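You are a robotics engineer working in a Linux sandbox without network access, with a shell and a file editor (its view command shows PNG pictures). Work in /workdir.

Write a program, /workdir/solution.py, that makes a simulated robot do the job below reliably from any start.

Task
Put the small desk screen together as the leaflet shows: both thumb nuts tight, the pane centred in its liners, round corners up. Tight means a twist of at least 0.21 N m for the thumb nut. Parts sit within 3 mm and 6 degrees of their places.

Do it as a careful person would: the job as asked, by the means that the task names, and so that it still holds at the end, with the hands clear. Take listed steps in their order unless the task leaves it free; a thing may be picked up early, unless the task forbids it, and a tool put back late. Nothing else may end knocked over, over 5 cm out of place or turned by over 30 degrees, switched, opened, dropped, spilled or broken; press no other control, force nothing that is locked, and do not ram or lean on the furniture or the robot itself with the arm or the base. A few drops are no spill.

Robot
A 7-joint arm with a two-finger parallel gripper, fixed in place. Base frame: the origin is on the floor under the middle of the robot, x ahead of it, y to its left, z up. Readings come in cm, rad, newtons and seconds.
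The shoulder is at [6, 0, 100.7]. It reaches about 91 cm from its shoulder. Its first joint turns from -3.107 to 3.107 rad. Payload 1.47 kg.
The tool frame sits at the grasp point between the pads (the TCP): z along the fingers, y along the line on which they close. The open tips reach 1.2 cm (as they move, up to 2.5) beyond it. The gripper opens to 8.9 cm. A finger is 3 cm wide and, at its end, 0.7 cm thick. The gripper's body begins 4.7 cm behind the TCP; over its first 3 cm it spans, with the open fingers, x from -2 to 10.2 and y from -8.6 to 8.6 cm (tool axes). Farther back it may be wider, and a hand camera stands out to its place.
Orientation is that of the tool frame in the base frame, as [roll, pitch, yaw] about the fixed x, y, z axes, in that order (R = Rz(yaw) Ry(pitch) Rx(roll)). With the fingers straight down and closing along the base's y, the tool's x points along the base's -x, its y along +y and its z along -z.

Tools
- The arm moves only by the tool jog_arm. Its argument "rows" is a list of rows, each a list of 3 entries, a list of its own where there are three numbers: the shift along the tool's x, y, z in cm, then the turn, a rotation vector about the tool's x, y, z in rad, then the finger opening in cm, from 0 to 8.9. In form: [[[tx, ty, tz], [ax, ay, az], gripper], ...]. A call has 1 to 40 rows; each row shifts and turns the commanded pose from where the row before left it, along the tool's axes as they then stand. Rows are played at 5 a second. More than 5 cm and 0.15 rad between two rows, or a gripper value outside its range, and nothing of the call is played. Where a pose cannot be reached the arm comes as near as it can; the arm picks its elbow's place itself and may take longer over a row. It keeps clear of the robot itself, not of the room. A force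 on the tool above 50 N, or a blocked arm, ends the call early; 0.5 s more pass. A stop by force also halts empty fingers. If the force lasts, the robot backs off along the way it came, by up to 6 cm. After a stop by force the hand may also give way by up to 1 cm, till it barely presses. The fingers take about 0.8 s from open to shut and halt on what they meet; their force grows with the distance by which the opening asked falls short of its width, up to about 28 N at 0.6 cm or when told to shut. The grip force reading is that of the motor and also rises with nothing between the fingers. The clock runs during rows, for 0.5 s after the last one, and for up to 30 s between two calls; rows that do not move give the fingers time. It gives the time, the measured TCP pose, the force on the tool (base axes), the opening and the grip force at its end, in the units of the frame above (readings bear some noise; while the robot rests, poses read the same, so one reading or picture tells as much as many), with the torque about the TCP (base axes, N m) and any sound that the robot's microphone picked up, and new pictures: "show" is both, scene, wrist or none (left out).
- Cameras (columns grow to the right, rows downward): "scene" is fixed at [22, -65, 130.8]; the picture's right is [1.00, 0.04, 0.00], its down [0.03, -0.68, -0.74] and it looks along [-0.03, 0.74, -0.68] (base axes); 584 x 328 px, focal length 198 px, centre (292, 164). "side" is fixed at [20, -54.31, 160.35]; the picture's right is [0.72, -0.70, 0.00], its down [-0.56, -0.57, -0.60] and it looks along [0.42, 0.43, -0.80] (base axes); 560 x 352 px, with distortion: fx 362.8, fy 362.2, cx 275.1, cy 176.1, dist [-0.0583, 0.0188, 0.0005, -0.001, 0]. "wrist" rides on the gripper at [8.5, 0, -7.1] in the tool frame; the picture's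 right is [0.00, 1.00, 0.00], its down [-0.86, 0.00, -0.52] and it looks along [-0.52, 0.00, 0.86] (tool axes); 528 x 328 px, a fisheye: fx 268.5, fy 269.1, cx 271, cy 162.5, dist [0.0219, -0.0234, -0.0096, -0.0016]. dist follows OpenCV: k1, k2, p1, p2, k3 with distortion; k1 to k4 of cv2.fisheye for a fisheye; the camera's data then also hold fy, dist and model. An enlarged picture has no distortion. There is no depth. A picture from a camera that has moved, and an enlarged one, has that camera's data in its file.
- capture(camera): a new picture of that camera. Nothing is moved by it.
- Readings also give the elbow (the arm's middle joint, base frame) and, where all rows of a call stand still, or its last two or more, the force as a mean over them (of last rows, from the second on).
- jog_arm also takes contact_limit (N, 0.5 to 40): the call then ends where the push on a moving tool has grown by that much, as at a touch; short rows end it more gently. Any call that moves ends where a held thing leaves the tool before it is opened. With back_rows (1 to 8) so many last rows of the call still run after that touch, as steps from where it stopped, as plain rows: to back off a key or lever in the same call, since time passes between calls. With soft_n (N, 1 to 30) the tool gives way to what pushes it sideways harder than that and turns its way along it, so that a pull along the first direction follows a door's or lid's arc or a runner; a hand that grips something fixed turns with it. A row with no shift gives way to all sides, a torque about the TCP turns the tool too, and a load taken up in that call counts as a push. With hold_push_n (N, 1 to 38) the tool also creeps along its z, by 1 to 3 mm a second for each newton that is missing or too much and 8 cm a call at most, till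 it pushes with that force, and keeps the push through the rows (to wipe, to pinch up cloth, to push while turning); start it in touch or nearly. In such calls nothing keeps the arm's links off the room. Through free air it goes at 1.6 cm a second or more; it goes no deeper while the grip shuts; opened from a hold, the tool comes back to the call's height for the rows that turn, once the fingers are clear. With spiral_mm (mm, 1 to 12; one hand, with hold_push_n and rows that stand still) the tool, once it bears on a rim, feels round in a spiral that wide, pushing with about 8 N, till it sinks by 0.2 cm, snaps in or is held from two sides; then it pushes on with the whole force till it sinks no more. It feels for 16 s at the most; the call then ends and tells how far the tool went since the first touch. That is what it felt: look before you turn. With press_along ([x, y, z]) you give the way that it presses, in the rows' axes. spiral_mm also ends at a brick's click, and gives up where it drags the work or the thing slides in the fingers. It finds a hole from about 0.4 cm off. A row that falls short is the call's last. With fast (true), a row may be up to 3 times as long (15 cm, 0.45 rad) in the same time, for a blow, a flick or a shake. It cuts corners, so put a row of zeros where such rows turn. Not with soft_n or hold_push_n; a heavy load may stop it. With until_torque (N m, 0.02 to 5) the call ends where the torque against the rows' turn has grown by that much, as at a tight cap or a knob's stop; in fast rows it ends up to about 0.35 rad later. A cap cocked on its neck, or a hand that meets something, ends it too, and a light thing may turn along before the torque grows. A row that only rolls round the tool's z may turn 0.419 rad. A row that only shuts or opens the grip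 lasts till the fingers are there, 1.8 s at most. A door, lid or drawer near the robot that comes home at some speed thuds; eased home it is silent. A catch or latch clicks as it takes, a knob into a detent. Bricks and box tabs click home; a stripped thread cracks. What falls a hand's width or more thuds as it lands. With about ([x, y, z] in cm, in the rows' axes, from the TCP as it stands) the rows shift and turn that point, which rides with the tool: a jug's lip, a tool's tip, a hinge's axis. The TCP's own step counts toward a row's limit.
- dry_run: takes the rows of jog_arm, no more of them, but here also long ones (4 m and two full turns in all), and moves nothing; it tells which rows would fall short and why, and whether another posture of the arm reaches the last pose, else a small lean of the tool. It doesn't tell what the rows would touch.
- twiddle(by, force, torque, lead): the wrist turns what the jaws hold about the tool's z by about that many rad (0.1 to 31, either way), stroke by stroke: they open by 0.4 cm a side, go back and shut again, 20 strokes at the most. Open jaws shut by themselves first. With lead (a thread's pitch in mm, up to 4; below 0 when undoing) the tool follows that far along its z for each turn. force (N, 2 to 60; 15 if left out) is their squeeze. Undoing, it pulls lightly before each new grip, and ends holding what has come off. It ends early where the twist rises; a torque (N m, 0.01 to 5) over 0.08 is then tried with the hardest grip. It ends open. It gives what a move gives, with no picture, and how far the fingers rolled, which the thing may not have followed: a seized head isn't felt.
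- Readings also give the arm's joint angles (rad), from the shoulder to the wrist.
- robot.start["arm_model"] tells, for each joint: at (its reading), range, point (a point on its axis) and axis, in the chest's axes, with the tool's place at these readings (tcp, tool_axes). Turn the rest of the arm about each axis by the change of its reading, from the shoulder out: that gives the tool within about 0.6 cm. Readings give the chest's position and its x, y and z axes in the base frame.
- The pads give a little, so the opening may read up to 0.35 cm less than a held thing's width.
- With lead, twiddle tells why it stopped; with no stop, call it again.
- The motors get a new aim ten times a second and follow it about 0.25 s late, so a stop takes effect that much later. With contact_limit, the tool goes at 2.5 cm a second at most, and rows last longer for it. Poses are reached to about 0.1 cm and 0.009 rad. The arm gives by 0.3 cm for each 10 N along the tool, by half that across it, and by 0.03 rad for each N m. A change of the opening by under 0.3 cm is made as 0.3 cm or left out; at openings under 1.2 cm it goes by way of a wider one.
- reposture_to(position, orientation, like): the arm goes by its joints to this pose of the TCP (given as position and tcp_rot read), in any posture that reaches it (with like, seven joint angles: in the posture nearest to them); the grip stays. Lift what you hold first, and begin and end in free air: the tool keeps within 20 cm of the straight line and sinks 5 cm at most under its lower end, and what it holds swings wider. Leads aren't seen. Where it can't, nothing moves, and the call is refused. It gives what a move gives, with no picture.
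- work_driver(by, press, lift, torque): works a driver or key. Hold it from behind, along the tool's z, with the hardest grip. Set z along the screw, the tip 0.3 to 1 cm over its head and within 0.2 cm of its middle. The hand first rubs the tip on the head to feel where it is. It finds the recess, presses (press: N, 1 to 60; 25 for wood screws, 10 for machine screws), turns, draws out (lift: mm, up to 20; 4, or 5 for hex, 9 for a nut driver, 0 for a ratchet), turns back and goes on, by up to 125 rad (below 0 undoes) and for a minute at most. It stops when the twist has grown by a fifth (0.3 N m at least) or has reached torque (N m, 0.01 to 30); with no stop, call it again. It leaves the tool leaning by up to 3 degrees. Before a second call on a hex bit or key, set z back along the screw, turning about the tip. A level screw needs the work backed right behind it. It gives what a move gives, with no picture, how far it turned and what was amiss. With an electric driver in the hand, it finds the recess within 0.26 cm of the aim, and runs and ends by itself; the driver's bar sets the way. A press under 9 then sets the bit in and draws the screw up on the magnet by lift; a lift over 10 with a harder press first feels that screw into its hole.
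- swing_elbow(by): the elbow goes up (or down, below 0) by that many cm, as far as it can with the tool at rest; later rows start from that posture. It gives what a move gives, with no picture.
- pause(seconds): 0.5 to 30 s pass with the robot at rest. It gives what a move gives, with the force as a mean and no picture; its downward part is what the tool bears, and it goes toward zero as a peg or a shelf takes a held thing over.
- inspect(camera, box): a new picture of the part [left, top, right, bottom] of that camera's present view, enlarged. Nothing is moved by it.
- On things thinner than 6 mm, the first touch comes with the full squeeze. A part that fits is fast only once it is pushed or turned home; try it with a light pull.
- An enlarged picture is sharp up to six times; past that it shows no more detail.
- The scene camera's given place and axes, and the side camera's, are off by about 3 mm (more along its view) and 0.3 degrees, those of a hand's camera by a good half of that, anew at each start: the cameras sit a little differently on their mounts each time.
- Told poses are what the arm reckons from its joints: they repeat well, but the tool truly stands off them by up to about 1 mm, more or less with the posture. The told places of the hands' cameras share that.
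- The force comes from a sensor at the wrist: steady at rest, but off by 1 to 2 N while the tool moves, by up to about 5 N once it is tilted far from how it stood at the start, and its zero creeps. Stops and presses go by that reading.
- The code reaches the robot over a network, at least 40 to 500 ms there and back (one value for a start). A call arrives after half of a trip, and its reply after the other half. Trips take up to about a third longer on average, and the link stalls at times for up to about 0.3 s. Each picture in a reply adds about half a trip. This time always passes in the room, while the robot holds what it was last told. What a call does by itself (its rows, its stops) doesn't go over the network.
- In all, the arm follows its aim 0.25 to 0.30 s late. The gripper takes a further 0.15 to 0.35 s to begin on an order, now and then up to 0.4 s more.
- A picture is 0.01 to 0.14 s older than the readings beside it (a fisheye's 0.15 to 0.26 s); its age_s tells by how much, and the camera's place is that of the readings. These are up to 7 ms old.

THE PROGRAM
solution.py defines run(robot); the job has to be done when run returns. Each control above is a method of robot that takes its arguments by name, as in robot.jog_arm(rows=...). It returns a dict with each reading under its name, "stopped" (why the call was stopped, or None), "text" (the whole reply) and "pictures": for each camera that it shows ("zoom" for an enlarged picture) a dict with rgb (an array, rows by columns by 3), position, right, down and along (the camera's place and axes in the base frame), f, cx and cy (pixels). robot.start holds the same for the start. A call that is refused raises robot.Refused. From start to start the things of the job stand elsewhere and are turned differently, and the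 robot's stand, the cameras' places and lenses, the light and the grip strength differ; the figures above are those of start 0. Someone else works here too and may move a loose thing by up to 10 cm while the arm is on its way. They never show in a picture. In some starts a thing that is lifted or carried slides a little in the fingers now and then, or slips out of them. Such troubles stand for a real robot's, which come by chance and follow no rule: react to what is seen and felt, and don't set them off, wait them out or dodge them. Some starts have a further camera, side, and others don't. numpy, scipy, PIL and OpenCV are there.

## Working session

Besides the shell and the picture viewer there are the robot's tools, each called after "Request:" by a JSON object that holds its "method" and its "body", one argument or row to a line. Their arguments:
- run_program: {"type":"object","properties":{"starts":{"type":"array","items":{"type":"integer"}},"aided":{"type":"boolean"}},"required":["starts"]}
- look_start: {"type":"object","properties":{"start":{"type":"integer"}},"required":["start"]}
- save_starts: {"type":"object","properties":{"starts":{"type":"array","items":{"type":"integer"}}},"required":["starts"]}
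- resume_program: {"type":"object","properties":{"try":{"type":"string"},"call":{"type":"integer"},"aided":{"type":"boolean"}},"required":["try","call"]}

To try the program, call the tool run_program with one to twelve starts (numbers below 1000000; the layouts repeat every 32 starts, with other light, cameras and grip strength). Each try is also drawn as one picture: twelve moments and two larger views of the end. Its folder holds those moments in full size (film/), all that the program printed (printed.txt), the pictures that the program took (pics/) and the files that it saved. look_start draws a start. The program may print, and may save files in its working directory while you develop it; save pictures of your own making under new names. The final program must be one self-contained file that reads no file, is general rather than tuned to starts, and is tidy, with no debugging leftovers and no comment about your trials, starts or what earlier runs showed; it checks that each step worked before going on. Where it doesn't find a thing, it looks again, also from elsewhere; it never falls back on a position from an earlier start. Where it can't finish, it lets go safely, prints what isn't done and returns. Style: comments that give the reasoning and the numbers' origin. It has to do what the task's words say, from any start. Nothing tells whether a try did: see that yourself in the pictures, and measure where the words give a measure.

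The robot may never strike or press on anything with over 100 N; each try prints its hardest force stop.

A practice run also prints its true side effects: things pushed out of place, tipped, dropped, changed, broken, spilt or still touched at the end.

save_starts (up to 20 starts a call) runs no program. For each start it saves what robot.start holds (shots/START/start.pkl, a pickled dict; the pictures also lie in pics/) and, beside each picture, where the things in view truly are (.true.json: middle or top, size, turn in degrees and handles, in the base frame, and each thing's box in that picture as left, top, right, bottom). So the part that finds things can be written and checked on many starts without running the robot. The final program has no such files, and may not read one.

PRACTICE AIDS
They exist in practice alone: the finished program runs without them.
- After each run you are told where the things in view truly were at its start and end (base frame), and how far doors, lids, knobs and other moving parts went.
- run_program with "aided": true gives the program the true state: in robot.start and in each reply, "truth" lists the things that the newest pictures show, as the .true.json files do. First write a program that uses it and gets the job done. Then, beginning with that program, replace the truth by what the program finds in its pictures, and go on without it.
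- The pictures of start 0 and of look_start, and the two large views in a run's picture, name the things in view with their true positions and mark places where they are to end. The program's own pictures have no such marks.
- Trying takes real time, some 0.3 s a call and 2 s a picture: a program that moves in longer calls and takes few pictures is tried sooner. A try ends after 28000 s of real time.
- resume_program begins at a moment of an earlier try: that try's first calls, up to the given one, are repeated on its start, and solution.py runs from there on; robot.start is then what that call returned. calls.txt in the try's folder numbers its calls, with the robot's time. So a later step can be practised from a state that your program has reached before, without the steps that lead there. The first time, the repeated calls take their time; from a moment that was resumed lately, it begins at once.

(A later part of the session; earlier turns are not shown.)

```bash
cd /workdir && ls && wc -l src/*.py && cat build.sh && cat src/a_geom.py
```

```text
__pycache__
a.png
b.png
build.sh
c.png
dev
ev.sh
lg.sh
lib.py
ls.txt
lsstart.py
pics
runs
shots
side0.png
side1.png
solution.py
src
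src_v1
src_v2
start0
t.py
tr.sh
v.png
v2.png
  277 src/a_geom.py
  253 src/b_vision.py
  191 src/c_arm.py
  273 src/d_scene.py
  642 src/e_job.py
 1636 total
#!/bin/sh
# build.sh dev [extra.py] | stage N [extra.py] | final
cd /workdir
cat src/a_geom.py src/b_vision.py src/c_arm.py src/d_scene.py src/e_job.py > lib.py
case $1 in
 dev) cat lib.py $2 dev/debug.py > solution.py;;
 stage) (cat lib.py; echo "STAGE=$2"; cat $3 dev/debug.py) > solution.py;;
 final) grep -v '# DEV$' lib.py > solution.py;;
esac
python3 -m py_compile solution.py && wc -l solution.py
"""Puts the desk screen together in the leaflet's order: clamps, thumb nuts, liners, pane.

Things are found with the hand's camera alone, by fitting the edges of their shapes to its pictures.
That camera sits up to 4 mm off its told place, more than the fits allow. So a held part and the place
where it goes are both measured with the hand turned the same way, and the error cancels. Each part is
lowered by feel, let go and looked at, and put right if need be. Lengths are in cm.
"""
import contextlib
import functools
import itertools

import cv2
import numpy as np
from scipy.spatial import ConvexHull
from scipy.spatial.transform import Rotation


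class Trouble(Exception):
    """A step did not work; the message says what was seen or felt."""


class Lost(Trouble):
    """A thing was looked for all over the desk, in vain."""


# ------------------------------------------------------------------ poses (4 x 4, cm)

UP, DOWN, LEVEL = np.array([0, 0, 1.0]), np.array([0, 0, -1.0]), np.eye(3)[:2]
QUARTER, FULL = np.pi / 2, 2 * np.pi


def pose(shift=(0, 0, 0), turn=(0, 0, 0)):
    """The pose with this origin, turned by this rotation vector."""
    T = np.eye(4)
    T[:3, :3] = Rotation.from_rotvec(turn).as_matrix()
    T[:3, 3] = shift
    return T


def flat(x, y, z, yaw):
    return pose((x, y, z), (0, 0, yaw))


def raised(T, height):
    return pose((0, 0, height)) @ T


def swung(T, point, turn):
    """T turned about a point by a rotation vector, both of the base frame."""
    return pose(point, turn) @ pose(-np.asarray(point)) @ T


def inv(T):
    return np.linalg.inv(T)


def carry(T, points):
    return np.asarray(points, float) @ T[:3, :3].T + T[:3, 3]


def rotvec(R):
    return Rotation.from_matrix(R[:3, :3]).as_rotvec()


def heading(R):
    """The part of a rotation that is about the vertical."""
    return np.arctan2(R[1, 0] - R[0, 1], R[0, 0] + R[1, 1])


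def lean(T):
    """Angle between a pose's z axis and the vertical."""
    return np.arccos(np.clip(T[2, 2], -1, 1))


def wrap(angle):
    return (angle + np.pi) % (2 * np.pi) - np.pi


def norm(v, axis=None):
    return np.linalg.norm(v, axis=axis)


# ------------------------------------------------------------------ shapes

def box(x0, x1, y0, y1, z0, z1):
    return np.array([[x, y, z] for x in (x0, x1) for y in (y0, y1) for z in (z0, z1)], float)


def prism(half_width, profile):
    """A (y, z) profile drawn out along x."""
    return np.array([[x, y, z] for x in (-half_width, half_width) for y, z in profile], float)


def circle(radius, z, centre=(0, 0), n=24):
    a = np.arange(n) * 2 * np.pi / n
    return np.c_[centre[0] + radius * np.cos(a), centre[1] + radius * np.sin(a), np.full(n, z)]


class Shape:
    """A rigid thing as a union of convex solids, with sample points along its edges.

    `rims` are (points, normal) pairs: the mouths of holes, which show as edges on a face.
    """

    def __init__(self, name, solids, rims=(), spacing=0.15):
        self.name = name
        self.solids = [np.asarray(s, float) for s in solids]
        self.corners = np.vstack(self.solids)
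        self.middle = (self.corners.min(0) + self.corners.max(0)) / 2
        self.radius = norm(self.corners - self.middle, 1).max()
        self.planes, edges = [], []
        for solid in self.solids:
            hull = ConvexHull(solid)
            self.planes.append(np.unique(hull.equations.round(5), axis=0))
            for f, (corners, neighbours) in enumerate(zip(hull.simplices, hull.neighbors)):
                for k, g in enumerate(neighbours):
                    n1, n2 = hull.equations[f, :3], hull.equations[g, :3]
                    if g > f and n1 @ n2 < 0.9995:
                        edges.append((*solid[np.delete(corners, k)], n1, n2, n1 @ n2 < 0.8))
        for points, normal in rims:
            edges += [(a, b, normal, normal, True) for a, b in zip(points, np.roll(points, 1, 0))]
        rows = []
        for a, b, n1, n2, sharp in edges:
            count = max(1, round(norm(b - a) / spacing))
            rows += [np.r_[a + (b - a) * (k + 0.5) / count, (b - a) / norm(b - a), n1, n2, sharp]
                     for k in range(count)]
        rows = np.array(rows)
        rows = rows[~self._seam(rows)]
        self.points, self.tangents = rows[:, 0:3], rows[:, 3:6]
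        self.sides, self.sharp = (rows[:, 6:9], rows[:, 9:12]), rows[:, 12] > 0

    def _seam(self, rows):
        """Where two solids meet flush the union has no edge: half a ring round it is inside."""
        n1, n2 = rows[:, 6:9], rows[:, 9:12]
        across = np.cross(rows[:, 3:6], n1)
        angles = (np.arange(24) + 0.5) * np.pi / 12
        inside = np.mean([self.distance(rows[:, :3] + 0.02 * (np.cos(a) * n1 + np.sin(a) * across)) < 0
                          for a in angles], 0)
        bent = (n1 * n2).sum(1) < 0.8
        return (inside > 0.95) | (bent & (abs(inside - 0.5) < 0.03))

    def distance(self, points):
        """How far points lie outside the shape at least; below 0 inside it."""
        return np.min([(points @ p[:, :3].T + p[:, 3]).max(1) for p in self.planes], 0)

    def frame(self, T, margin):
        """The corners of a box round the shape at pose T, `margin` wider on each side."""
        low, high = self.corners.min(0) - (margin, margin, 0), self.corners.max(0) + margin
        return carry(T, box(*np.c_[low, high].ravel()))

    def lying(self, turn):
        """The pose in which the shape, turned so, lies on the plane z = 0, its middle over the origin."""
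        T = pose(turn=turn)
        return pose(-np.r_[carry(T, self.middle)[:2], carry(T, self.corners)[:, 2].min()]) @ T

    def hides(self, points, eye, margin):
        """Which sight lines from `points` to `eye` pass through the shape, grown by `margin`."""
        hidden = np.zeros(len(points), bool)
        for p in self.planes:
            rate = (eye - points) @ p[:, :3].T
            cut = -(points @ p[:, :3].T + p[:, 3] - margin) / np.where(abs(rate) < 1e-9, 1e-9, rate)
            enter = np.where(rate <= -1e-9, cut, 0).max(1).clip(0)
            leave = np.where(rate > -1e-9, cut, 1).min(1).clip(max=1)
            hidden |= enter < leave
        return hidden

    def outline(self, eye):
        """Indices of the edge samples that show from `eye` (given in the shape's frame)."""
        front1, front2 = (((eye - self.points) * n).sum(1) > 0 for n in self.sides)
        chosen = np.flatnonzero((front1 != front2) | (front1 & self.sharp))
        return chosen[~self.hides(self.points[chosen], eye, -0.02)]


# The sizes below were measured on the parts, by fitting these shapes to enlarged pictures
# from all round; the outer sizes agree with the listed ones. z = 0 is the underside.

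# Clamp: origin in the hole, y from the hole to the slot, x along the slot.
FLANGE, SLOT_Y, SLOT_FLOOR, CLAMP_TOP = 0.8, 5.8, 2.8, 6.4
CLAMP = Shape(
    "clamp",
    [box(-1.69, 1.69, -1.39, 8.0, 0, 0.78), box(-1.64, 1.64, 5.07, 6.53, 0.78, 2.77)]
    + [[[sx * w, SLOT_Y + sy * y, z] for sx in (-1, 1)
        for w, y, z in ((1.64, 0.73, 0.78), (1.64, 2.18, 0.78), (1.385, 0.73, 6.38), (1.385, 1.275, 6.38))]
       for sy in (-1, 1)]
    + [box(sx * 1.17, sx * 1.39, SLOT_Y + sy * 0.47, SLOT_Y + sy * 0.73, 2.77, 5.79)
       for sx in (-1, 1) for sy in (-1, 1)],
    rims=[(circle(0.485, 0.78, n=40), UP), (circle(0.485, 0, n=40), DOWN)])

# Thumb nut: a knurled disc on a collar.
NUT_TOP = 1.6
NUT = Shape(
    "thumb nut",
    [np.vstack([circle(1.41, 0.5, n=40), circle(1.41, 1.5, n=40), circle(1.31, NUT_TOP, n=40)]),
     np.vstack([circle(0.9, 0), circle(0.9, 0.5)])],
    rims=[(circle(0.43, NUT_TOP, n=40), UP), (circle(1.31, NUT_TOP, n=40), UP),
          (circle(0.43, 0, n=40), DOWN)], spacing=0.25)

# Liner: a U along x with a thick, flared lip on each wall.
LINER_TOP, LINER_FLOOR = 4.52, 0.36
LINER = Shape(
    "liner",
    [prism(1.1, [(s * y, z) for s in (-1, 1) for y, z in ((0.51, 0), (0.675, 0.165), (0.675, LINER_FLOOR))])]
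    + [box(-1.1, 1.1, s * 0.333, s * 0.675, LINER_FLOOR, 3.69) for s in (-1, 1)]
    + [prism(1.1, [(s * 0.333, 3.69), (s * 0.95, 3.69), (s * 0.95, LINER_TOP), (s * 0.55, LINER_TOP),
                   (s * 0.333, 4.15)]) for s in (-1, 1)], spacing=0.12)

# The fingers squash it by 4 % of its length.
PINCHED_LINER = Shape("liner", [solid * (0.96, 1, 1) for solid in LINER.solids], spacing=0.12)

# Foot plate: x along it, the studs at -y, two guide ribs behind each stud.
PLATE_TOP, STUD_X, STUD_Y = 0.6, 10.0, -3.39
SEATS = [flat(s * STUD_X, STUD_Y, PLATE_TOP, 0) for s in (-1, 1)]
STUD_TOP = 2.2
PIN = np.vstack([circle(0.4, 0), circle(0.4, 2.03), circle(0.3, STUD_TOP)])
PLATE = Shape(
    "foot plate",
    [box(-16.96, 16.96, -5.87, 5.87, 0, PLATE_TOP)] + [carry(seat, PIN) for seat in SEATS]
    + [carry(seat, box(s * 1.84, s * 2.17, 3.64, 7.86, 0, 0.27)) for seat in SEATS for s in (-1, 1)],
    spacing=0.3)

# The part of a stud that stands out of a clamp, in the clamp's frame.
STUD = Shape("stud", [np.maximum(PIN, (-1, -1, FLANGE))], spacing=0.08)

# Pane: x along it, origin in the middle of its lower edge, the round corners on top.
PANE_HALF, PANE_TOP, PANE_ROUND = 15.0, 17.0, 3.0
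PANE_SIDE = [(PANE_HALF, 0)] + [(PANE_HALF - PANE_ROUND * (1 - np.cos(a)), PANE_TOP - PANE_ROUND * (1 - np.sin(a)))
                                for a in np.linspace(0, np.pi / 2, 9)]
PANE = Shape("pane", [[[s * x, y, z] for s in (-1, 1) for y in (-0.3, 0.3) for x, z in PANE_SIDE]], spacing=0.4)

# Tray: only its rim is fitted.
TRAY_FLOOR = 0.4
TRAY = Shape("tray", [box(-12, 12, -11, 11, 0, 1.1)], spacing=0.5)

# The ways in which the small parts can lie, upright first: on the broad faces of their hulls. With
# each goes the turn about the vertical after which it looks the same again.
RESTS = {shape: [(shape.lying(turn), period) for turn, period in ways] for shape, ways in {
    CLAMP: [((0, 0, 0), FULL), ((0, 1.62, 0), FULL), ((0, -1.62, 0), FULL), ((-1.73, 0, 0), FULL),
            ((2.38, 0, 0), FULL)],
    NUT: [((0, 0, 0), 0), ((QUARTER, 0, 0), FULL), ((np.pi, 0, 0), 0)],
    LINER: [((0, 0, 0), np.pi), ((1.49, 0, 0), FULL), ((0, QUARTER, 0), FULL), ((np.pi, 0, 0), np.pi)],
}.items()}


def joined(name, parts):
    """(shape, pose) pairs as one shape."""
    return Shape(name, [carry(T, solid) for shape, T in parts for solid in shape.solids], spacing=0.25)


def fingertip(width):
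    """How far the tips reach beyond the TCP: they swing on 5.5 cm links, from 1.2 to 2.5 cm."""
    return np.sqrt(5.5 ** 2 - (width / 2 - 0.9) ** 2) - 3.0


@functools.lru_cache
def fingers(width):
    """The two fingers with their knuckles, in the tool frame."""
    tip, inner = fingertip(width), width / 2
    sections = [(0.75, 1.55, tip), (1.4, 1.6, tip - 3.5), (2.1, 1.9, tip - 4.6), (4.5, 1.9, tip - 7.5)]
    return Shape("fingers", [[[sx * half, side * (inner + y), z] for thick, half, z in pair
                              for sx in (-1, 1) for y in (0, thick)]
                             for pair in zip(sections, sections[1:]) for side in (-1, 1)], spacing=1.0)


# The gripper's body with the camera on its +x side, and the forearm's end behind it.
BODY = Shape("hand", [box(-2, 2, -8.6, 8.6, -7.7, -4.7), box(-4.5, 4.5, -6, 6, -25, -7.7),
                      box(0, 10.5, -4.5, 4.5, -12, -4.7)], spacing=1.0)


def lowest(shape, T):
    return carry(T, shape.corners)[:, 2].min()


def grasp(tips, side, width, tilt=0.0):
    """The tool's pose in a part's frame: fingers down with their tips at `tips`, the camera toward
    the bearing `side`. A `tilt` above 0 leans the hand over to the camera's side."""
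    return (pose(tips, UP * side) @ pose(turn=(np.pi, 0, 0)) @ pose(turn=(0, -tilt, 0))
            @ pose((0, 0, -fingertip(width))))
```

```bash
cd /workdir && cat src/b_vision.py
```

```text
# ------------------------------------------------------------------ pictures

class Picture:
    """A picture with its camera; `blockers` are (shape, pose) pairs that may hide things in it."""

    def __init__(self, data, blockers=()):
        self.data, self.blockers = data, list(blockers)
        self.pose = np.eye(4)
        axes = np.array([data["right"], data["down"], data["along"]], float).T
        self.pose[:3, :3] = Rotation.from_matrix(axes).as_matrix()
        self.pose[:3, 3] = self.eye = np.array(data["position"], float)
        self.rgb = np.asarray(data["rgb"])
        self.size = np.array(self.rgb.shape[1::-1])
        self.focal = np.array([data["f"], data.get("fy", data["f"])])
        self.centre = np.array([data["cx"], data["cy"]])
        # A gamma of 0.6 lifts the edges of the black liners to the level of the others.
        self.tone = 255 * (self.rgb.astype(np.float32) / 255) ** np.float32(0.6)
        self.smooth = cv2.GaussianBlur(self.tone, (0, 0), 1.0)
        steps = norm(self.smooth[1:-1:3, 2::3][:, :-1] - self.smooth[1:-1:3, :-2:3][:, :-1], 2) / 2
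        self.grain = max(0.4, float(np.median(steps)))
        self.mask = np.ones(self.rgb.shape[:2], np.uint8)
        self.fields = {}

    def cover(self, shape, T):
        """Blanks out a thing in the foreground, whose strong edges belong to no part."""
        self.blockers.append((shape, T))
        for solid in shape.solids:
            hull = cv2.convexHull(self.project(carry(T, solid)).clip(-1e4, 1e4).astype(np.int32))
            cv2.fillConvexPoly(self.mask, hull, 0)
            cv2.polylines(self.mask, [hull], True, 0, 5)

    def project(self, points, camera=None):
        camera = self.pose if camera is None else camera
        local = (np.asarray(points, float) - camera[:3, 3]) @ camera[:3, :3]
        xy, z = local[..., :2], local[..., 2:]
        model, k = self.data.get("model"), self.data.get("dist")
        if model == "fisheye":
            r = norm(xy, -1)[..., None].clip(1e-9)
            a = np.arctan2(r, z)
            xy = xy / r * a * (1 + k[0] * a ** 2 + k[1] * a ** 4 + k[2] * a ** 6 + k[3] * a ** 8)
        else:
            xy = xy / z.clip(1e-3)
            if k is not None:
                r2 = (xy ** 2).sum(-1)[..., None].clip(max=2)
                xy = xy * (1 + k[0] * r2 + k[1] * r2 ** 2 + k[4] * r2 ** 3)
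        return xy * self.focal + self.centre

    def inside(self, pixels, border=3):
        return ((pixels > border) & (pixels < self.size - 1 - border)).all(-1)

    def scale(self, point):
        """Pixels per cm at a point."""
        return self.focal[0] / norm(point - self.eye)

    def sight_axes(self, T):
        """Two level axes and the sight line to a pose: along that, its picture only grows or shrinks."""
        return [*LEVEL, (T[:3, 3] - self.eye) / norm(T[:3, 3] - self.eye)]

    def clear(self, points):
        """Which points lie in the picture and are not hidden by a blocker, grown by 0.2 cm."""
        free = self.inside(self.project(points))
        for shape, T in self.blockers:
            back = inv(T)
            free &= ~shape.hides(carry(back, points), carry(back, self.eye), 0.2)
        return free

    def edges(self, shape, T, cull=True):
        """The shape's edge samples that should show: points (own frame), pixels and normals,
        and what part of its whole outline they are. Without `cull` only the shape itself hides any."""
        whole = shape.outline(carry(inv(T), self.eye))
        chosen = whole[self.clear(carry(T, shape.points[whole]))] if cull else whole
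        points = shape.points[chosen]
        pixels = self.project(carry(T, points))
        along = self.project(carry(T, points + 0.02 * shape.tangents[chosen])) - pixels
        length = norm(along, 1)
        # An edge that is seen nearly end-on has no direction in the picture.
        keep = length > 0.3 * 0.02 * self.scale(carry(T, shape.middle))
        normals = along[keep, ::-1] * (-1, 1) / length[keep, None]
        return points[keep], pixels[keep], normals, len(chosen) / max(1, len(whole))

    def field(self, blur):
        """Edge strength (0 to 1) times the edge's doubled angle, as two channels.

        Doubling makes it blind to which side is brighter, which on metal changes with the light.
        """
        blur = max(0.7, round(blur * 2) / 2)
        if blur not in self.fields:
            inner = min(blur, 1.5)
            tone = cv2.GaussianBlur(self.tone, (0, 0), inner)
            gx, gy = cv2.Sobel(tone, -1, 1, 0) / 8, cv2.Sobel(tone, -1, 0, 1) / 8
            xx, yy, xy = (gx * gx).sum(2), (gy * gy).sum(2), (gx * gy).sum(2)
            total = xx + yy + (2 + 2 * self.grain) ** 2
            field = np.dstack([(xx - yy) / total, 2 * xy / total])
            self.fields[blur] = cv2.GaussianBlur(field * self.mask[..., None], (0, 0), blur)
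        return self.fields[blur]

    def find_edges(self, pixels, normals, span):
        """Along each normal, the offset (px) of the best edge within `span`, and its contrast."""
        offsets = np.arange(-np.ceil(span) - 1, np.ceil(span) + 1.1, 0.5)
        line = pixels[:, None] + offsets[None, :, None] * normals[:, None]
        aside = (normals[:, ::-1] * (-1.5, 1.5))[:, None]
        profile = sum(lookup(self.smooth, line + k * aside) for k in (-1, 0, 1)) / 3
        slope = norm(profile[:, 2:] - profile[:, :-2], 2)
        offsets = offsets[2:-2]
        peak = (slope[:, 1:-1] >= slope[:, :-2]) & (slope[:, 1:-1] > slope[:, 2:])
        merit = np.sqrt(slope[:, 1:-1]) * peak * np.exp(-(offsets / span) ** 2)
        best, row = merit.argmax(1), np.arange(len(pixels))
        before, at, after = (slope[row, best + k] for k in range(3))
        shift = 0.25 * (before - after) / np.minimum(before - 2 * at + after, -1e-6)
        return offsets[best] + shift.clip(-0.25, 0.25), at * peak[row, best]


def lookup(image, pixels, border=cv2.BORDER_REPLICATE):
    pixels = pixels.astype(np.float32)
    return cv2.remap(image, pixels[..., 0], pixels[..., 1], cv2.INTER_LINEAR, borderMode=border)


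def nudged(T, pivot, step):
    """T shifted by step[:3] and turned by step[3:] about `pivot`, all in T's own frame."""
    return T @ pose(pivot + step[:3], step[3:]) @ pose(-pivot)


def scan(shape, starts, pictures, shifts, step, wide=False):
    """Edge agreement of each pose in `starts` under each of `shifts` (base frame).

    In a `wide` scan the shifts are so long that what is hidden at the start says nothing of the rest.
    """
    scores = np.zeros((len(starts), len(shifts)))
    for row, T in zip(scores, starts):
        count = 0
        for picture in pictures:
            points, _, normals, part = picture.edges(shape, T, not wide)
            if len(points) < 10:
                continue
            some = np.linspace(0, len(points) - 1, min(80 if wide else 150, len(points))).astype(int)
            nx, ny = normals[some].T
            field = picture.field(0.45 * step * picture.scale(carry(T, shape.middle)))
            found = lookup(field, picture.project(carry(T, points[some])[None] + shifts[:, None]),
                           cv2.BORDER_CONSTANT)
            row += min(1, 1.5 * part) * (found[..., 0] @ (nx * nx - ny * ny) + found[..., 1] @ (2 * nx * ny))
            count += len(some)
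        row /= count + 10
    return scores


def grid(axes, spans, step):
    """Shifts on a grid along the given axes, each out to its span."""
    ranges = [np.arange(-np.floor(s / step), np.floor(s / step) + 0.5) * step for s in spans]
    return np.stack(np.meshgrid(*ranges), -1).reshape(-1, len(spans)) @ np.asarray(axes, float)


class Fit:
    """A fitted pose; `share` of the `count` edge samples in view lie on edges of the pictures."""

    def __init__(self, T, share, count):
        self.pose, self.share, self.count = T, share, count


def refine(shape, T, pictures, slack, span=0.2, prior=None, pivot=None):
    """Moves the pose until the shape's edges lie on those of the pictures.

    `slack` holds the six spreads (cm, rad; in the shape's frame, about `pivot`) by which the pose
    may differ from `prior`. The search narrows from `span` cm to two pixels.
    """
    pivot = shape.middle if pivot is None else np.asarray(pivot, float)
    prior = T if prior is None else prior
    stiffness = 1 / np.asarray(slack, float)
    hits = count = 0
    for narrowing in (1, 0.7, 0.5, 0.35, 0.25, 0.15, 0):
        slopes, gaps, weights, hits, count = [], [], [], 0, 0
        for picture in pictures:
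            points, pixels, normals, _ = picture.edges(shape, T)
            if len(points) < 5:
                continue
            reach = max(2.0, narrowing * span * picture.scale(carry(T, pivot)))
            gap, contrast = picture.find_edges(pixels, normals, reach)
            trust = contrast ** 2 / (contrast ** 2 + (2 + 2 * picture.grain) ** 2)
            moved = [picture.project(carry(nudged(T, pivot, 1e-4 * e), points)) for e in np.eye(6)]
            slopes.append(np.stack([((m - pixels) * normals).sum(1) / 1e-4 for m in moved], 1) / reach)
            gaps.append(gap / reach)
            weights.append(trust)
            hits += ((abs(gap) < 1.5) & (contrast > 1 + 2.5 * picture.grain)).sum()
            count += len(points)
        if count < 10:
            return Fit(T, 0.0, count)
        J, gap, trust = np.vstack(slopes), np.concatenate(gaps), np.concatenate(weights)
        off = inv(prior @ pose(pivot)) @ T @ pose(pivot)
        off = np.r_[off[:3, 3], rotvec(off)]
        step = np.zeros(6)
        for _ in range(4):
            # Neighbouring samples err alike, so all of them count as about 30 readings.
            w = trust / (1 + ((gap - J @ step) / 0.35) ** 2) * min(1, 30 / count) / 0.25 ** 2
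            step = np.linalg.solve(J.T @ (J * w[:, None]) + np.diag(stiffness ** 2),
                                   J.T @ (w * gap) - stiffness ** 2 * off)
        T = nudged(T, pivot, step)
    return Fit(T, hits / count, count)


def locate(shape, starts, pictures, shifts, step, slack, tries=3, pivot=None):
    """The best fit that grows out of the best few cells of a scan."""
    scores = scan(shape, starts, pictures, shifts, step)
    fits = []
    for _ in range(tries):
        i, j = np.unravel_index(scores.argmax(), scores.shape)
        if scores[i, j] < -1:
            break
        fits.append(refine(shape, pose(shifts[j]) @ starts[i], pictures, slack, 1.5 * step, pivot=pivot))
        scores[max(0, i - 1):i + 2, norm(shifts - shifts[j], 1) < 2.1 * step] = -2
    return max(fits, key=lambda fit: fit.share)


def turned(shape, T, angles):
    """T turned about the vertical through the shape's middle by each of the angles."""
    return [swung(T, carry(T, shape.middle), UP * a) for a in angles]


def search(shape, rests, pictures, centre, spans, step, turns, slack, tries=10):
    """Fits of a shape anywhere on a level rectangle, the best first, one for each place.

    `rests` are its ways to lie at the origin, and each may be turned by up to `turns` rad.
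    Which edges show depends on the place, so the rectangle is scanned tile by tile.
    """
    angles = np.linspace(0, turns, int(turns * shape.radius / (1.3 * step)) + 1, endpoint=False)
    poses = [pose(turn=UP * a) @ rest for rest in rests for a in angles]
    half = int(min(10, 7 / step))
    shifts = grid(LEVEL, ((half + 0.1) * step,) * 2, step)
    counts = np.ceil(np.asarray(spans) / ((half + 0.5) * step))
    cells = []
    for tile in np.ndindex(*counts.astype(int)):
        origin = centre + (tile - (counts - 1) / 2) * (2 * half + 1) * step @ LEVEL
        scores = scan(shape, [pose(origin) @ T for T in poses], pictures, shifts, step, wide=True)
        cells += [(scores[i, j], origin + shifts[j], poses[i]) for j, i in enumerate(scores.argmax(0))]
    cells.sort(key=lambda cell: -cell[0])
    places, fits = [], []
    for _, place, T in cells:
        if len(places) < tries and all(norm(place - other) > 2.1 * step for other in places):
            places.append(place)
            # The scan is too coarse to tell a thing's front from its back: try both.
            near = [a + b for a in (0, np.pi) if a < turns or not a
                    for b in np.array([-0.6, 0, 0.6] if turns else [0]) * step / shape.radius]
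            fit = locate(shape, turned(shape, pose(place) @ T, near), pictures,
                         grid(LEVEL, (step, step), step / 2), step / 2, slack, 2)
            # A sliver at the border matches any straight line: two thirds have to be in view.
            fit.share *= min(1, 1.5 * max(picture.edges(shape, fit.pose)[3] for picture in pictures))
            fits.append(fit)
    kept = []
    for fit in sorted(fits, key=lambda fit: -fit.share):
        if all(norm(carry(fit.pose, shape.middle) - carry(other.pose, shape.middle)) > 0.6 * shape.radius
               for other in kept):
            kept.append(fit)
    return kept
```

```bash
cd /workdir && cat src/c_arm.py
```

```text
# ------------------------------------------------------------------ the arm

OPEN = 8.9


class Arm:
    """Moves the tool to poses of the base frame and takes pictures with the hand's camera."""

    def __init__(self, robot):
        self.robot = robot
        self.opening = OPEN
        self.note(robot.start)
        self.aim = self.tool.copy()
        self.lens = Picture(robot.start["pictures"]["wrist"])
        self.mount = inv(self.tool) @ self.lens.pose
        model = robot.start["arm_model"]
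        joints, tcp = np.array(model["point"]), np.array(model["tcp"])
        self.shoulder = np.array(robot.start["chest position"]) + joints[1]
        self.span = norm(joints[3] - joints[1]) + norm(joints[5] - joints[3])
        wrist = np.array(model["tool_axes"]) @ (joints[5] - tcp)
        self.wrist_aside, self.wrist_back = norm(wrist[:2]), -wrist[2]

    def note(self, reply):
        self.reply = reply
        self.tool = np.eye(4)
        self.tool[:3, :3] = Rotation.from_euler("xyz", reply["tcp_rot"]).as_matrix()
        self.tool[:3, 3] = reply["position"]
        self.width = reply["width"]
        self.force = np.array(reply["wrist_force"], float)
        return reply

    def spare(self, T):
        """Reach left over at a pose (cm). The wrist circles the tool's axis, and takes the
        place on that circle that is nearest to the shoulder."""
        s = carry(inv(T), self.shoulder)
        return self.span - np.hypot(norm(s[:2]) - self.wrist_aside, s[2] + self.wrist_back)

    def wind(self, T):
        """The last joint's angle from its end of travel, 0 to 2 pi. It is the side of the tool on
        which the elbow lies, and that stands about 25 cm above the shoulder."""
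        elbow = carry(inv(T), self.shoulder + 25 * UP)
        return np.arctan2(elbow[1], elbow[0]) % FULL

    def bearing(self, T):
        return np.arctan2(T[1, 3] - self.shoulder[1], T[0, 3] - self.shoulder[0])

    def reaches(self, T, lift, spare=0.7):
        """Whether a pose, and the place `lift` above it, are in reach with room for corrections."""
        return min(self.spare(T), self.spare(raised(T, lift))) > spare

    def leaning(self, T, point, lift):
        """T leaned toward the robot about `point`, as little as its reach needs and 0.1 rad at most."""
        axis = pose(turn=UP * self.bearing(T))[:3, 1]
        poses = [swung(T, point, -axis * tilt) for tilt in np.arange(0, 0.101, 0.005)]
        return next((T for T in poses if self.reaches(T, lift, 0.45)), poses[-1])

    def within_reach(self, T, spare):
        """T drawn in toward the robot, on its level, until that much reach is left over."""
        inward = pose(-0.1 * np.array([np.cos(self.bearing(T)), np.sin(self.bearing(T)), 0]))
        for _ in range(400):
            if self.spare(T) >= spare:
                break
            T = inward @ T
        return T

    def path(self, start, goal, step, wind=None):
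        """Poses on the way to `goal`, straight as far as the reach allows, with a soft start and stop.

        The hand turns the way round that keeps the last joint in its range, or that arrives at
        `wind`. A small turn may overrun the range; the arm makes up for that with its elbow.
        """
        now = np.pi - self.reply["joint angles"][6]
        now += wrap(self.wind(start) - now)
        if wind is None:
            turn = wrap(self.wind(goal) - now)
            wind = now + turn if abs(turn) < 0.3 and abs(now + turn - np.pi) < np.pi + 0.3 else self.wind(goal)
        rough = wind - now + wrap(self.bearing(goal) - self.bearing(start))
        yaw = rough + wrap(heading(goal @ inv(start)) - rough)
        tilt = rotvec(inv(start) @ pose(turn=(0, 0, -yaw)) @ goal)
        shift = goal[:3, 3] - start[:3, 3]
        # 0.11 rad a row, sped up by 0.3 in mid-way, stays under the limit of 0.15 rad.
        count = int(np.ceil(max(norm(shift) / step, (abs(yaw) + norm(tilt)) / 0.11, 1)))
        spare = min(1.0, self.spare(start), self.spare(goal)) - 0.05
        poses = []
        for t in np.arange(1, count + 1) / count:
            t -= 0.3 * np.sin(2 * np.pi * t) / (2 * np.pi)
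            T = pose(turn=(0, 0, yaw * t)) @ start @ pose(turn=tilt * t)
            T[:3, 3] = start[:3, 3] + shift * t
            poses.append(self.within_reach(T, spare))
        return poses

    def play(self, poses, **options):
        """Plays a list of poses. True if all were played, False if a touch ended it."""
        for first in range(0, len(poses), 40):
            rows = []
            for T in poses[first:first + 40]:
                row = inv(self.aim) @ T
                rows.append([row[:3, 3].tolist(), rotvec(row).tolist(), self.opening])
                self.aim = T
            reply = self.note(self.robot.jog_arm(rows=rows, **options))
            if "out of reach" in reply["text"]:
                self.aim = self.tool.copy()
                raise Trouble("the arm fell short of a pose")
            if reply["stopped"]:
                self.aim = self.tool.copy()
                if "left the tool" in reply["stopped"]:
                    raise Trouble("the part slipped out of the fingers")
                return False
        return True

    def move(self, goal, via=(), wind=None, guard=None):
        """A move through free air; with `guard` it is slow, and a push of that many N ends it."""
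        options = {"contact_limit": guard} if guard else {}
        for T in [*via, goal]:
            if self.spare(T) < 0.15:
                raise Trouble("a pose is out of reach")
            poses = self.path(self.aim, T, 0.5 if guard else 3.0, wind)
            if not self.play(poses + poses[-1:] * (T is goal), **options):
                raise Trouble("a move was stopped: %s" % self.reply["stopped"])
        # Rows are relative, so keep the reckoned aim tied to the readings. These scatter round
        # the aim by up to 0.1 cm; only a part of so small a difference is taken over.
        off = inv(self.aim) @ self.tool
        part = 1.0 if norm(off[:3, 3]) > 0.25 or norm(rotvec(off)) > 0.02 else 0.25
        self.aim = self.aim @ pose(part * off[:3, 3], part * rotvec(off))

    def settle(self, goal, point):
        """Comes closer to `goal` than a plain move: `point` (tool frame) to within 0.3 mm sideways.

        The arm ignores steps under 0.1 cm, so each correction is made as a hop from above.
        """
        wanted = carry(goal, point)
        self.move(raised(goal, 0.25), guard=8)
        self.play([pose(wanted - carry(raised(self.tool, -0.25), point)) @ raised(self.aim, -0.25)] * 2)
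        for _ in range(3):
            miss, turn = wanted - carry(self.tool, point), rotvec(goal @ inv(self.tool))
            log('   settle', miss, np.degrees(turn))  # DEV
            if norm(miss[:2]) < 0.03 and abs(turn[2]) < 0.004:
                break
            aim = swung(pose(0.7 * miss) @ self.aim, wanted, 0.7 * turn)
            self.play([raised(aim, 0.25), aim, aim])

    def feel(self, depth, limit):
        """Goes down by `depth`, or until it is pushed back by `limit` N; short rows stop gently."""
        count = int(np.ceil(depth / 0.15))
        self.play([raised(self.aim, -depth * k / count) for k in range(1, count + 1)], contact_limit=limit)

    def grip(self, opening):
        self.opening = float(opening)
        self.play([self.aim] * 2)
        return self.width

    def rise(self, height, guard=None):
        """Goes straight up by `height`, or as far as the reach allows."""
        while height > 0.2 and self.spare(raised(self.aim, height)) < 0.3:
            height -= 0.2
        if height > 0.2:
            self.move(raised(self.aim, height), guard=guard)

    def unwind(self):
        """Moves close to the robot can wind the first and third joints up against each other, toward
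        their ends. The arm then goes by its joints to a plain posture, high over everything."""
        if abs(self.reply["joint angles"][2]) < 1.3:
            return
        with contextlib.suppress(Trouble):
            self.rise(8)
            self.move(self.within_reach(raised(self.aim, self.shoulder[2] + 10 - self.aim[2, 3]), 20))
        bearing = self.bearing(self.tool)
        T = grasp(self.tool[:3, 3], bearing, OPEN)
        self.note(self.robot.reposture_to(position=T[:3, 3].tolist(), like=[bearing, 0, 0, 1.8, 0, 1.5, 0],
                                          orientation=Rotation.from_matrix(T[:3, :3]).as_euler("xyz").tolist()))
        self.aim = self.tool.copy()

    def picture(self, points=None, blockers=()):
        """The hand camera's whole view, or the part of it round `points`, enlarged."""
        if points is None:
            data = self.robot.capture(camera="wrist")["pictures"]["wrist"]
        else:
            pixels = self.lens.project(points, self.tool @ self.mount)
            low, high = pixels.min(0), pixels.max(0)
            # 88 px is a sixth of the width, past which enlarging shows no more.
            half = np.clip((high - low).max() / 2, 44, self.lens.size.min() // 2)
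            middle = np.clip((low + high) / 2, half, self.lens.size - half)
            frame = [int(v) for v in (*(middle - half), *(middle + half))]
            data = self.robot.inspect(camera="wrist", box=frame)["pictures"]["zoom"]
        picture = Picture(data, blockers)
        picture.tool = picture.pose @ inv(self.mount)
        picture.width = self.width  # DEV
        picture.cover(fingers(round(self.width, 1)), picture.tool)
        return picture
```

```bash
cd /workdir && cat src/d_scene.py
```

```text
# ------------------------------------------------------------------ finding things

DESK = 75.0
# How far a fit may stray from its start (cm, rad): a thing on a level top, and one that may lie askew.
RESTING = (2, 2, 0.25, 0.004, 0.004, 0.3)
FALLEN = (1, 1, 0.5, 0.08, 0.08, 0.3)
# Shares of an outline that lie on edges: a right fit has 0.8 to 1, a chance one seldom over 0.65.
LIKELY, SURE, VERY_SURE = 0.55, 0.68, 0.78
# How far a part may slide down between the pads and still be held: about half of the depth of its grasp.
SLIDE = {CLAMP: 3.0, NUT: 0.5, LINER: 0.5, PANE: 2.5}


class Thing:
    def __init__(self, shape, T):
        self.shape, self.pose = shape, T
        self.middle = carry(T, shape.middle)


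def search_step(shape):
    """The scan's step for a small part: about as wide as the gaps between its edges."""
    return 0.6 if shape is CLAMP else 0.3


class Scene:
    """What is known of the desk, and the ways to look at it and to move over it."""

    def __init__(self, arm):
        self.arm = arm
        self.plate = self.tray = self.pane = None
        self.backdrop = np.inf
        self.loose = []
        self.mounted = []  # (shape, pose on the plate)
        self.placed = None  # a part that was put in and has yet to pass its check
        self.load = None  # its pose is that of the tool in the held part's frame
        self.last_place = None  # of the part that was last missed or let go

    def assembly(self):
        return joined(PLATE.name, [(PLATE, np.eye(4))] + self.mounted)

    def unmounted(self):
        held = self.load is not None and self.load.shape is PANE
        return [thing for thing in (*self.loose, self.placed, None if held else self.pane) if thing]

    def known(self):
        things = self.unmounted()
        if self.plate is not None:
            things += [Thing(shape, self.plate @ T) for shape, T in [(PLATE, np.eye(4))] + self.mounted]
        return things

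    # ---- moving about

    def hand(self, tool, opening):
        """The shapes that move with the tool, each with its pose; a load also where it may slide to."""
        shapes = [(fingers(round(opening, 1)), tool), (BODY, tool)]
        if self.load:
            shape, T = self.load.shape, tool @ inv(self.load.pose)
            shapes += [(shape, T), (shape, raised(T, -SLIDE[shape]))]
        return shapes

    def room(self, tool, opening, but=None):
        """Distance from the hand at this pose, with its load, to the nearest known thing."""
        points = [carry(thing.pose, thing.shape.points[::3]) for thing in self.known()
                  if thing is not but and norm(thing.middle - tool[:3, 3]) < thing.shape.radius + 25]
        if not points:
            return np.inf
        return min(shape.distance(carry(inv(T), np.vstack(points))).min() for shape, T in self.hand(tool, opening))

    def in_front(self, tool):
        """Whether the hand stays clear of the leaflet and the other things behind the work."""
        return carry(tool, BODY.corners)[:, 0].max() < self.backdrop

    def travel(self, goal, wind=None):
        """Goes to `goal` up, across and down.

        A load is carried as low as the things on the way allow, where a fall harms least: 2 cm clears
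        the tray's rim and the plate, 4 cm the studs, 9.5 cm the clamps with their liners, 22.5 cm the pane.
        """
        arm = self.arm
        if not self.load:
            arm.unwind()
        for height in (2, 4, 6, 9.5, 22.5) if self.load else (9.5, 22.5):
            ends = []
            for T in (arm.aim, goal):
                low = min(lowest(*part) for part in self.hand(T, arm.width))
                ends.append(arm.within_reach(raised(T, max(0, DESK + height - low)), 0.4))
            if min(self.room(T, arm.width) for T in arm.path(*ends, 2.0, wind)) > 0.8:
                break
        if self.load: log('   carry at', height)  # DEV
        if norm(ends[0][:3, 3] - arm.aim[:3, 3]) > 0.3:
            arm.move(ends[0])
        arm.move(ends[1], wind=wind)
        if norm(ends[1][:3, 3] - goal[:3, 3]) > 0.1:
            arm.move(goal, guard=8)

    def view(self, target, distance, side=None, slant=0.0, aside=0.0):
        """Aims the camera at `target` from the bearing `side`, `slant` off the vertical, then steps `aside`.

        It looks from nearer to the robot where that is out of reach, and from higher where there is no room.
        """
        arm = self.arm
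        arm.opening = OPEN
        outward = arm.bearing(pose(target))
        way = pose(turn=UP * (outward if side is None else side))
        eye = target + carry(way, (distance * np.sin(slant), 0, distance * np.cos(slant)))
        for _ in range(60):
            along = (target - eye) / norm(target - eye)
            right = np.cross(along, way[:3, 0])
            right /= norm(right)
            camera = pose(eye)
            camera[:3, :3] = np.c_[right, np.cross(along, right), along]
            tool = camera @ pose((aside, 0, 0)) @ inv(arm.mount)
            if arm.spare(tool) < 1.0:
                eye = eye - (np.cos(outward), np.sin(outward), 0.3)
            elif self.room(tool, OPEN) < 2.0:
                eye = eye + 2 * UP
            else:
                break
        self.travel(tool)

    def picture(self, points=None, blockers=()):
        """A picture, with what the hand holds among the things that hide others."""
        return self.arm.picture(points, [*blockers, *self.hand(self.arm.tool, OPEN)[2:3]])

    # ---- the big things

    def sweep(self):
        """Wide pictures of the desk within reach, each with the middle of what it shows.

        Some look across from the side, since the upright pane is only a line from above.
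        """
        for bearing, across in ((0, 0), (-0.65, 1), (0.5, 0), (-0.4, 0), (0.6, -1), (-0.9, 1), (0, 1), (0.9, 0)):
            reach = 70 if across else 57
            target = np.r_[self.arm.shoulder[:2] + reach * np.array([np.cos(bearing), np.sin(bearing)]), DESK]
            if across:
                self.view(target + 6 * UP, 42, bearing + across * 2.2, 0.65)
            else:
                self.view(target, 42)
            yield target, self.picture()

    def find_big(self, *shapes):
        """Poses of big things; each is found in a wide picture and confirmed from another place."""
        found = {}
        for target, wide in self.sweep():
            for shape in shapes:
                if shape in found:
                    continue
                turns = np.pi if shape in (TRAY, PANE) else FULL
                # The pane's rack holds it 1.2 cm over the desk, and the plate has 0.2 cm feet.
                rest = pose(UP * {PANE: 1.2, TRAY: 0}.get(shape, 0.2))
                fit = search(shape, [rest], [wide], target, (28, 34), 1.5, turns, RESTING, 6)[0]
                show(shape.name, wide, (shape, fit))  # DEV
                if fit.share > SURE:
                    fit = self.confirm(shape, fit.pose)
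                    if fit.share > VERY_SURE:
                        found[shape] = fit.pose
            if len(found) == len(shapes):
                return [found[shape] for shape in shapes]
        raise Lost("not found: " + ", ".join(shape.name for shape in shapes if shape not in found))

    def facing(self, T):
        """The bearing of that side of an upright pane which is turned to the robot's front."""
        front = np.r_[self.arm.shoulder[:2] + (30, 0), 0] - T[:3, 3]
        return heading(T) + QUARTER * np.sign(T[:2, 1] @ front[:2])

    def confirm(self, shape, T):
        """The fit of a big thing near the pose T, in a closer picture."""
        if shape is PANE:
            self.view(carry(T, shape.middle), 34, self.facing(T), 0.7)
        else:
            self.view(carry(T, shape.middle), 33)
        picture = self.picture(shape.frame(T, 1.5),
                               [(thing.shape, thing.pose) for thing in self.unmounted() if thing.shape is not shape])
        starts = turned(shape, T, [-0.04, 0, 0.04] + [np.pi] * (shape not in (TRAY, PANE)))
        fit = locate(shape, starts, [picture], grid(picture.sight_axes(T), (1.7, 1.7, 0.9), 0.4), 0.4, RESTING)
        show(shape.name, picture, (shape, fit))  # DEV
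        return fit

    def find_again(self, shape, T):
        """The pose of a big thing that stood at T and may have been moved since."""
        fit = self.confirm(shape, T)
        return fit.pose if fit.share > VERY_SURE else self.find_big(shape)[0]

    def survey(self):
        """Finds the plate, the pane, and the tray with the small parts on it."""
        self.plate, tray, pane = self.find_big(PLATE, TRAY, PANE)
        self.pane = Thing(PANE, pane)
        # The plate's small details tell the desk's height, as the camera sees it, better than the rim does.
        self.tray = flat(*tray[:2, 3], self.plate[2, 3] - 0.2 + TRAY_FLOOR, heading(tray))
        self.last_place = self.tray[:3, 3]
        # The leaflet's stand begins 13 to 15 cm behind the plate's middle.
        self.backdrop = self.plate[0, 3] + 14
        self.view(self.tray[:3, 3], 30)
        picture = self.picture(TRAY.frame(self.tray, 1))
        for shape, ((upright, period), *_) in RESTS.items():
            fits = search(shape, [upright], [picture], self.tray[:3, 3], (14, 14), search_step(shape), period, RESTING)
            show(shape.name, picture, *[(shape, f) for f in fits[:2]])  # DEV
            self.loose += [Thing(shape, fit.pose) for fit in fits[:2] if fit.share > SURE]

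    # ---- small parts that were moved or have fallen

    def next_loose(self, shape):
        """A loose part of this shape. One that is missing is looked for first: it may lie in the way."""
        if sum(thing.shape is shape for thing in self.known()) < 2:
            self.hunt(shape)
        for thing in self.loose:
            if thing.shape is shape:
                return thing
        raise Lost("no %s was found" % shape.name)

    def hunt(self, shape):
        examined = []
        for place in self.sightings(shape):
            if all(norm((place - other)[:2]) > 2 for other in examined):
                examined.append(place)
                fit = self.examine(shape, place)
                if fit and fit.share > SURE:
                    # So small a lean is the fit's own error.
                    T = flat(*fit.pose[:3, 3], heading(fit.pose)) if lean(fit.pose) < 0.06 else fit.pose
                    self.loose.insert(0, Thing(shape, T))
                    return

    def sightings(self, shape):
        """Places where a part may lie: its last one, then whatever looks like it in views of 28 cm
        squares round there, of the tray and the plate, and farther and farther off."""
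        near = self.last_place
        yield near
        rings = [near + circle(radius, 0, n=n) for radius, n in ((18, 5), (36, 9))]
        for x, y, _ in (near, self.tray[:3, 3], self.plate[:3, 3], *rings[0], *rings[1]):
            centre = np.array([x, y, self.tray[2, 3]])
            # The desk's front edge lies some 20 cm before the plate, so 35 cm before the backdrop.
            if not self.backdrop - 40 < x < self.backdrop:
                continue
            self.view(centre, 30)
            picture = self.picture(centre + box(-14, 14, -14, 14, 0, 1))
            for rests in (RESTS[shape][:1], RESTS[shape][1:]):
                fits = self.unknown(shape, [picture], centre, 14, rests)
                show('hunt', picture, *[(shape, f) for f in fits[:2]])  # DEV
                yield from (carry(fit.pose, shape.middle) for fit in fits[:2] if fit.share > LIKELY)

    def unknown(self, shape, pictures, centre, span, rests):
        """Fits round `centre`, the best first, but for those of parts that are known already."""
        fits = [fit for rest, period in rests
                for fit in search(shape, [rest], pictures, centre, (span, span), search_step(shape), period,
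                                  FALLEN, 2 + span // 2)]
        twins = [thing.middle for thing in self.known() if thing.shape is shape]
        return sorted((fit for fit in fits
                       if all(norm((carry(fit.pose, shape.middle) - twin)[:2]) > 1.3 for twin in twins)),
                      key=lambda fit: -fit.share)

    def examine(self, shape, place):
        """The best fit within 4 cm of a place, in close pictures from the left and the right.

        The two views tell the height, too: the part may lie on the desk, the tray, the plate or a
        clamp's flange, or stand on a stud or in a slot.
        """
        centre = np.r_[place[:2], self.tray[2, 3]]
        near = [(thing.shape, thing.pose) for thing in self.known()
                if thing.shape is not PLATE and norm(thing.middle - centre) < 12]
        pictures = []
        for aside in (7, -7):
            # The hand is turned alike for both, so that the camera's error is the same in them.
            self.view(centre + UP, 23, aside=aside)
            reach = 4 + shape.radius
            pictures.append(self.picture(centre + box(-reach, reach, -reach, reach, 0, 4), near))
        rests = [(raised(rest, height), period) for rest, period in RESTS[shape] for height in (-0.1, 0.7)]
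        if norm((centre - self.plate[:3, 3])[:2]) < PLATE.radius:
            upright, period = RESTS[shape][0]
            rests += [(raised(upright, height), period) for height in (1.4, 2.1, 3.2, 5.0, 6.2)]
        fits = self.unknown(shape, pictures, centre, 4, rests)
        for picture in pictures: show('examine', picture, *[(shape, f) for f in fits[:1]])  # DEV
        return fits[0] if fits else None
```

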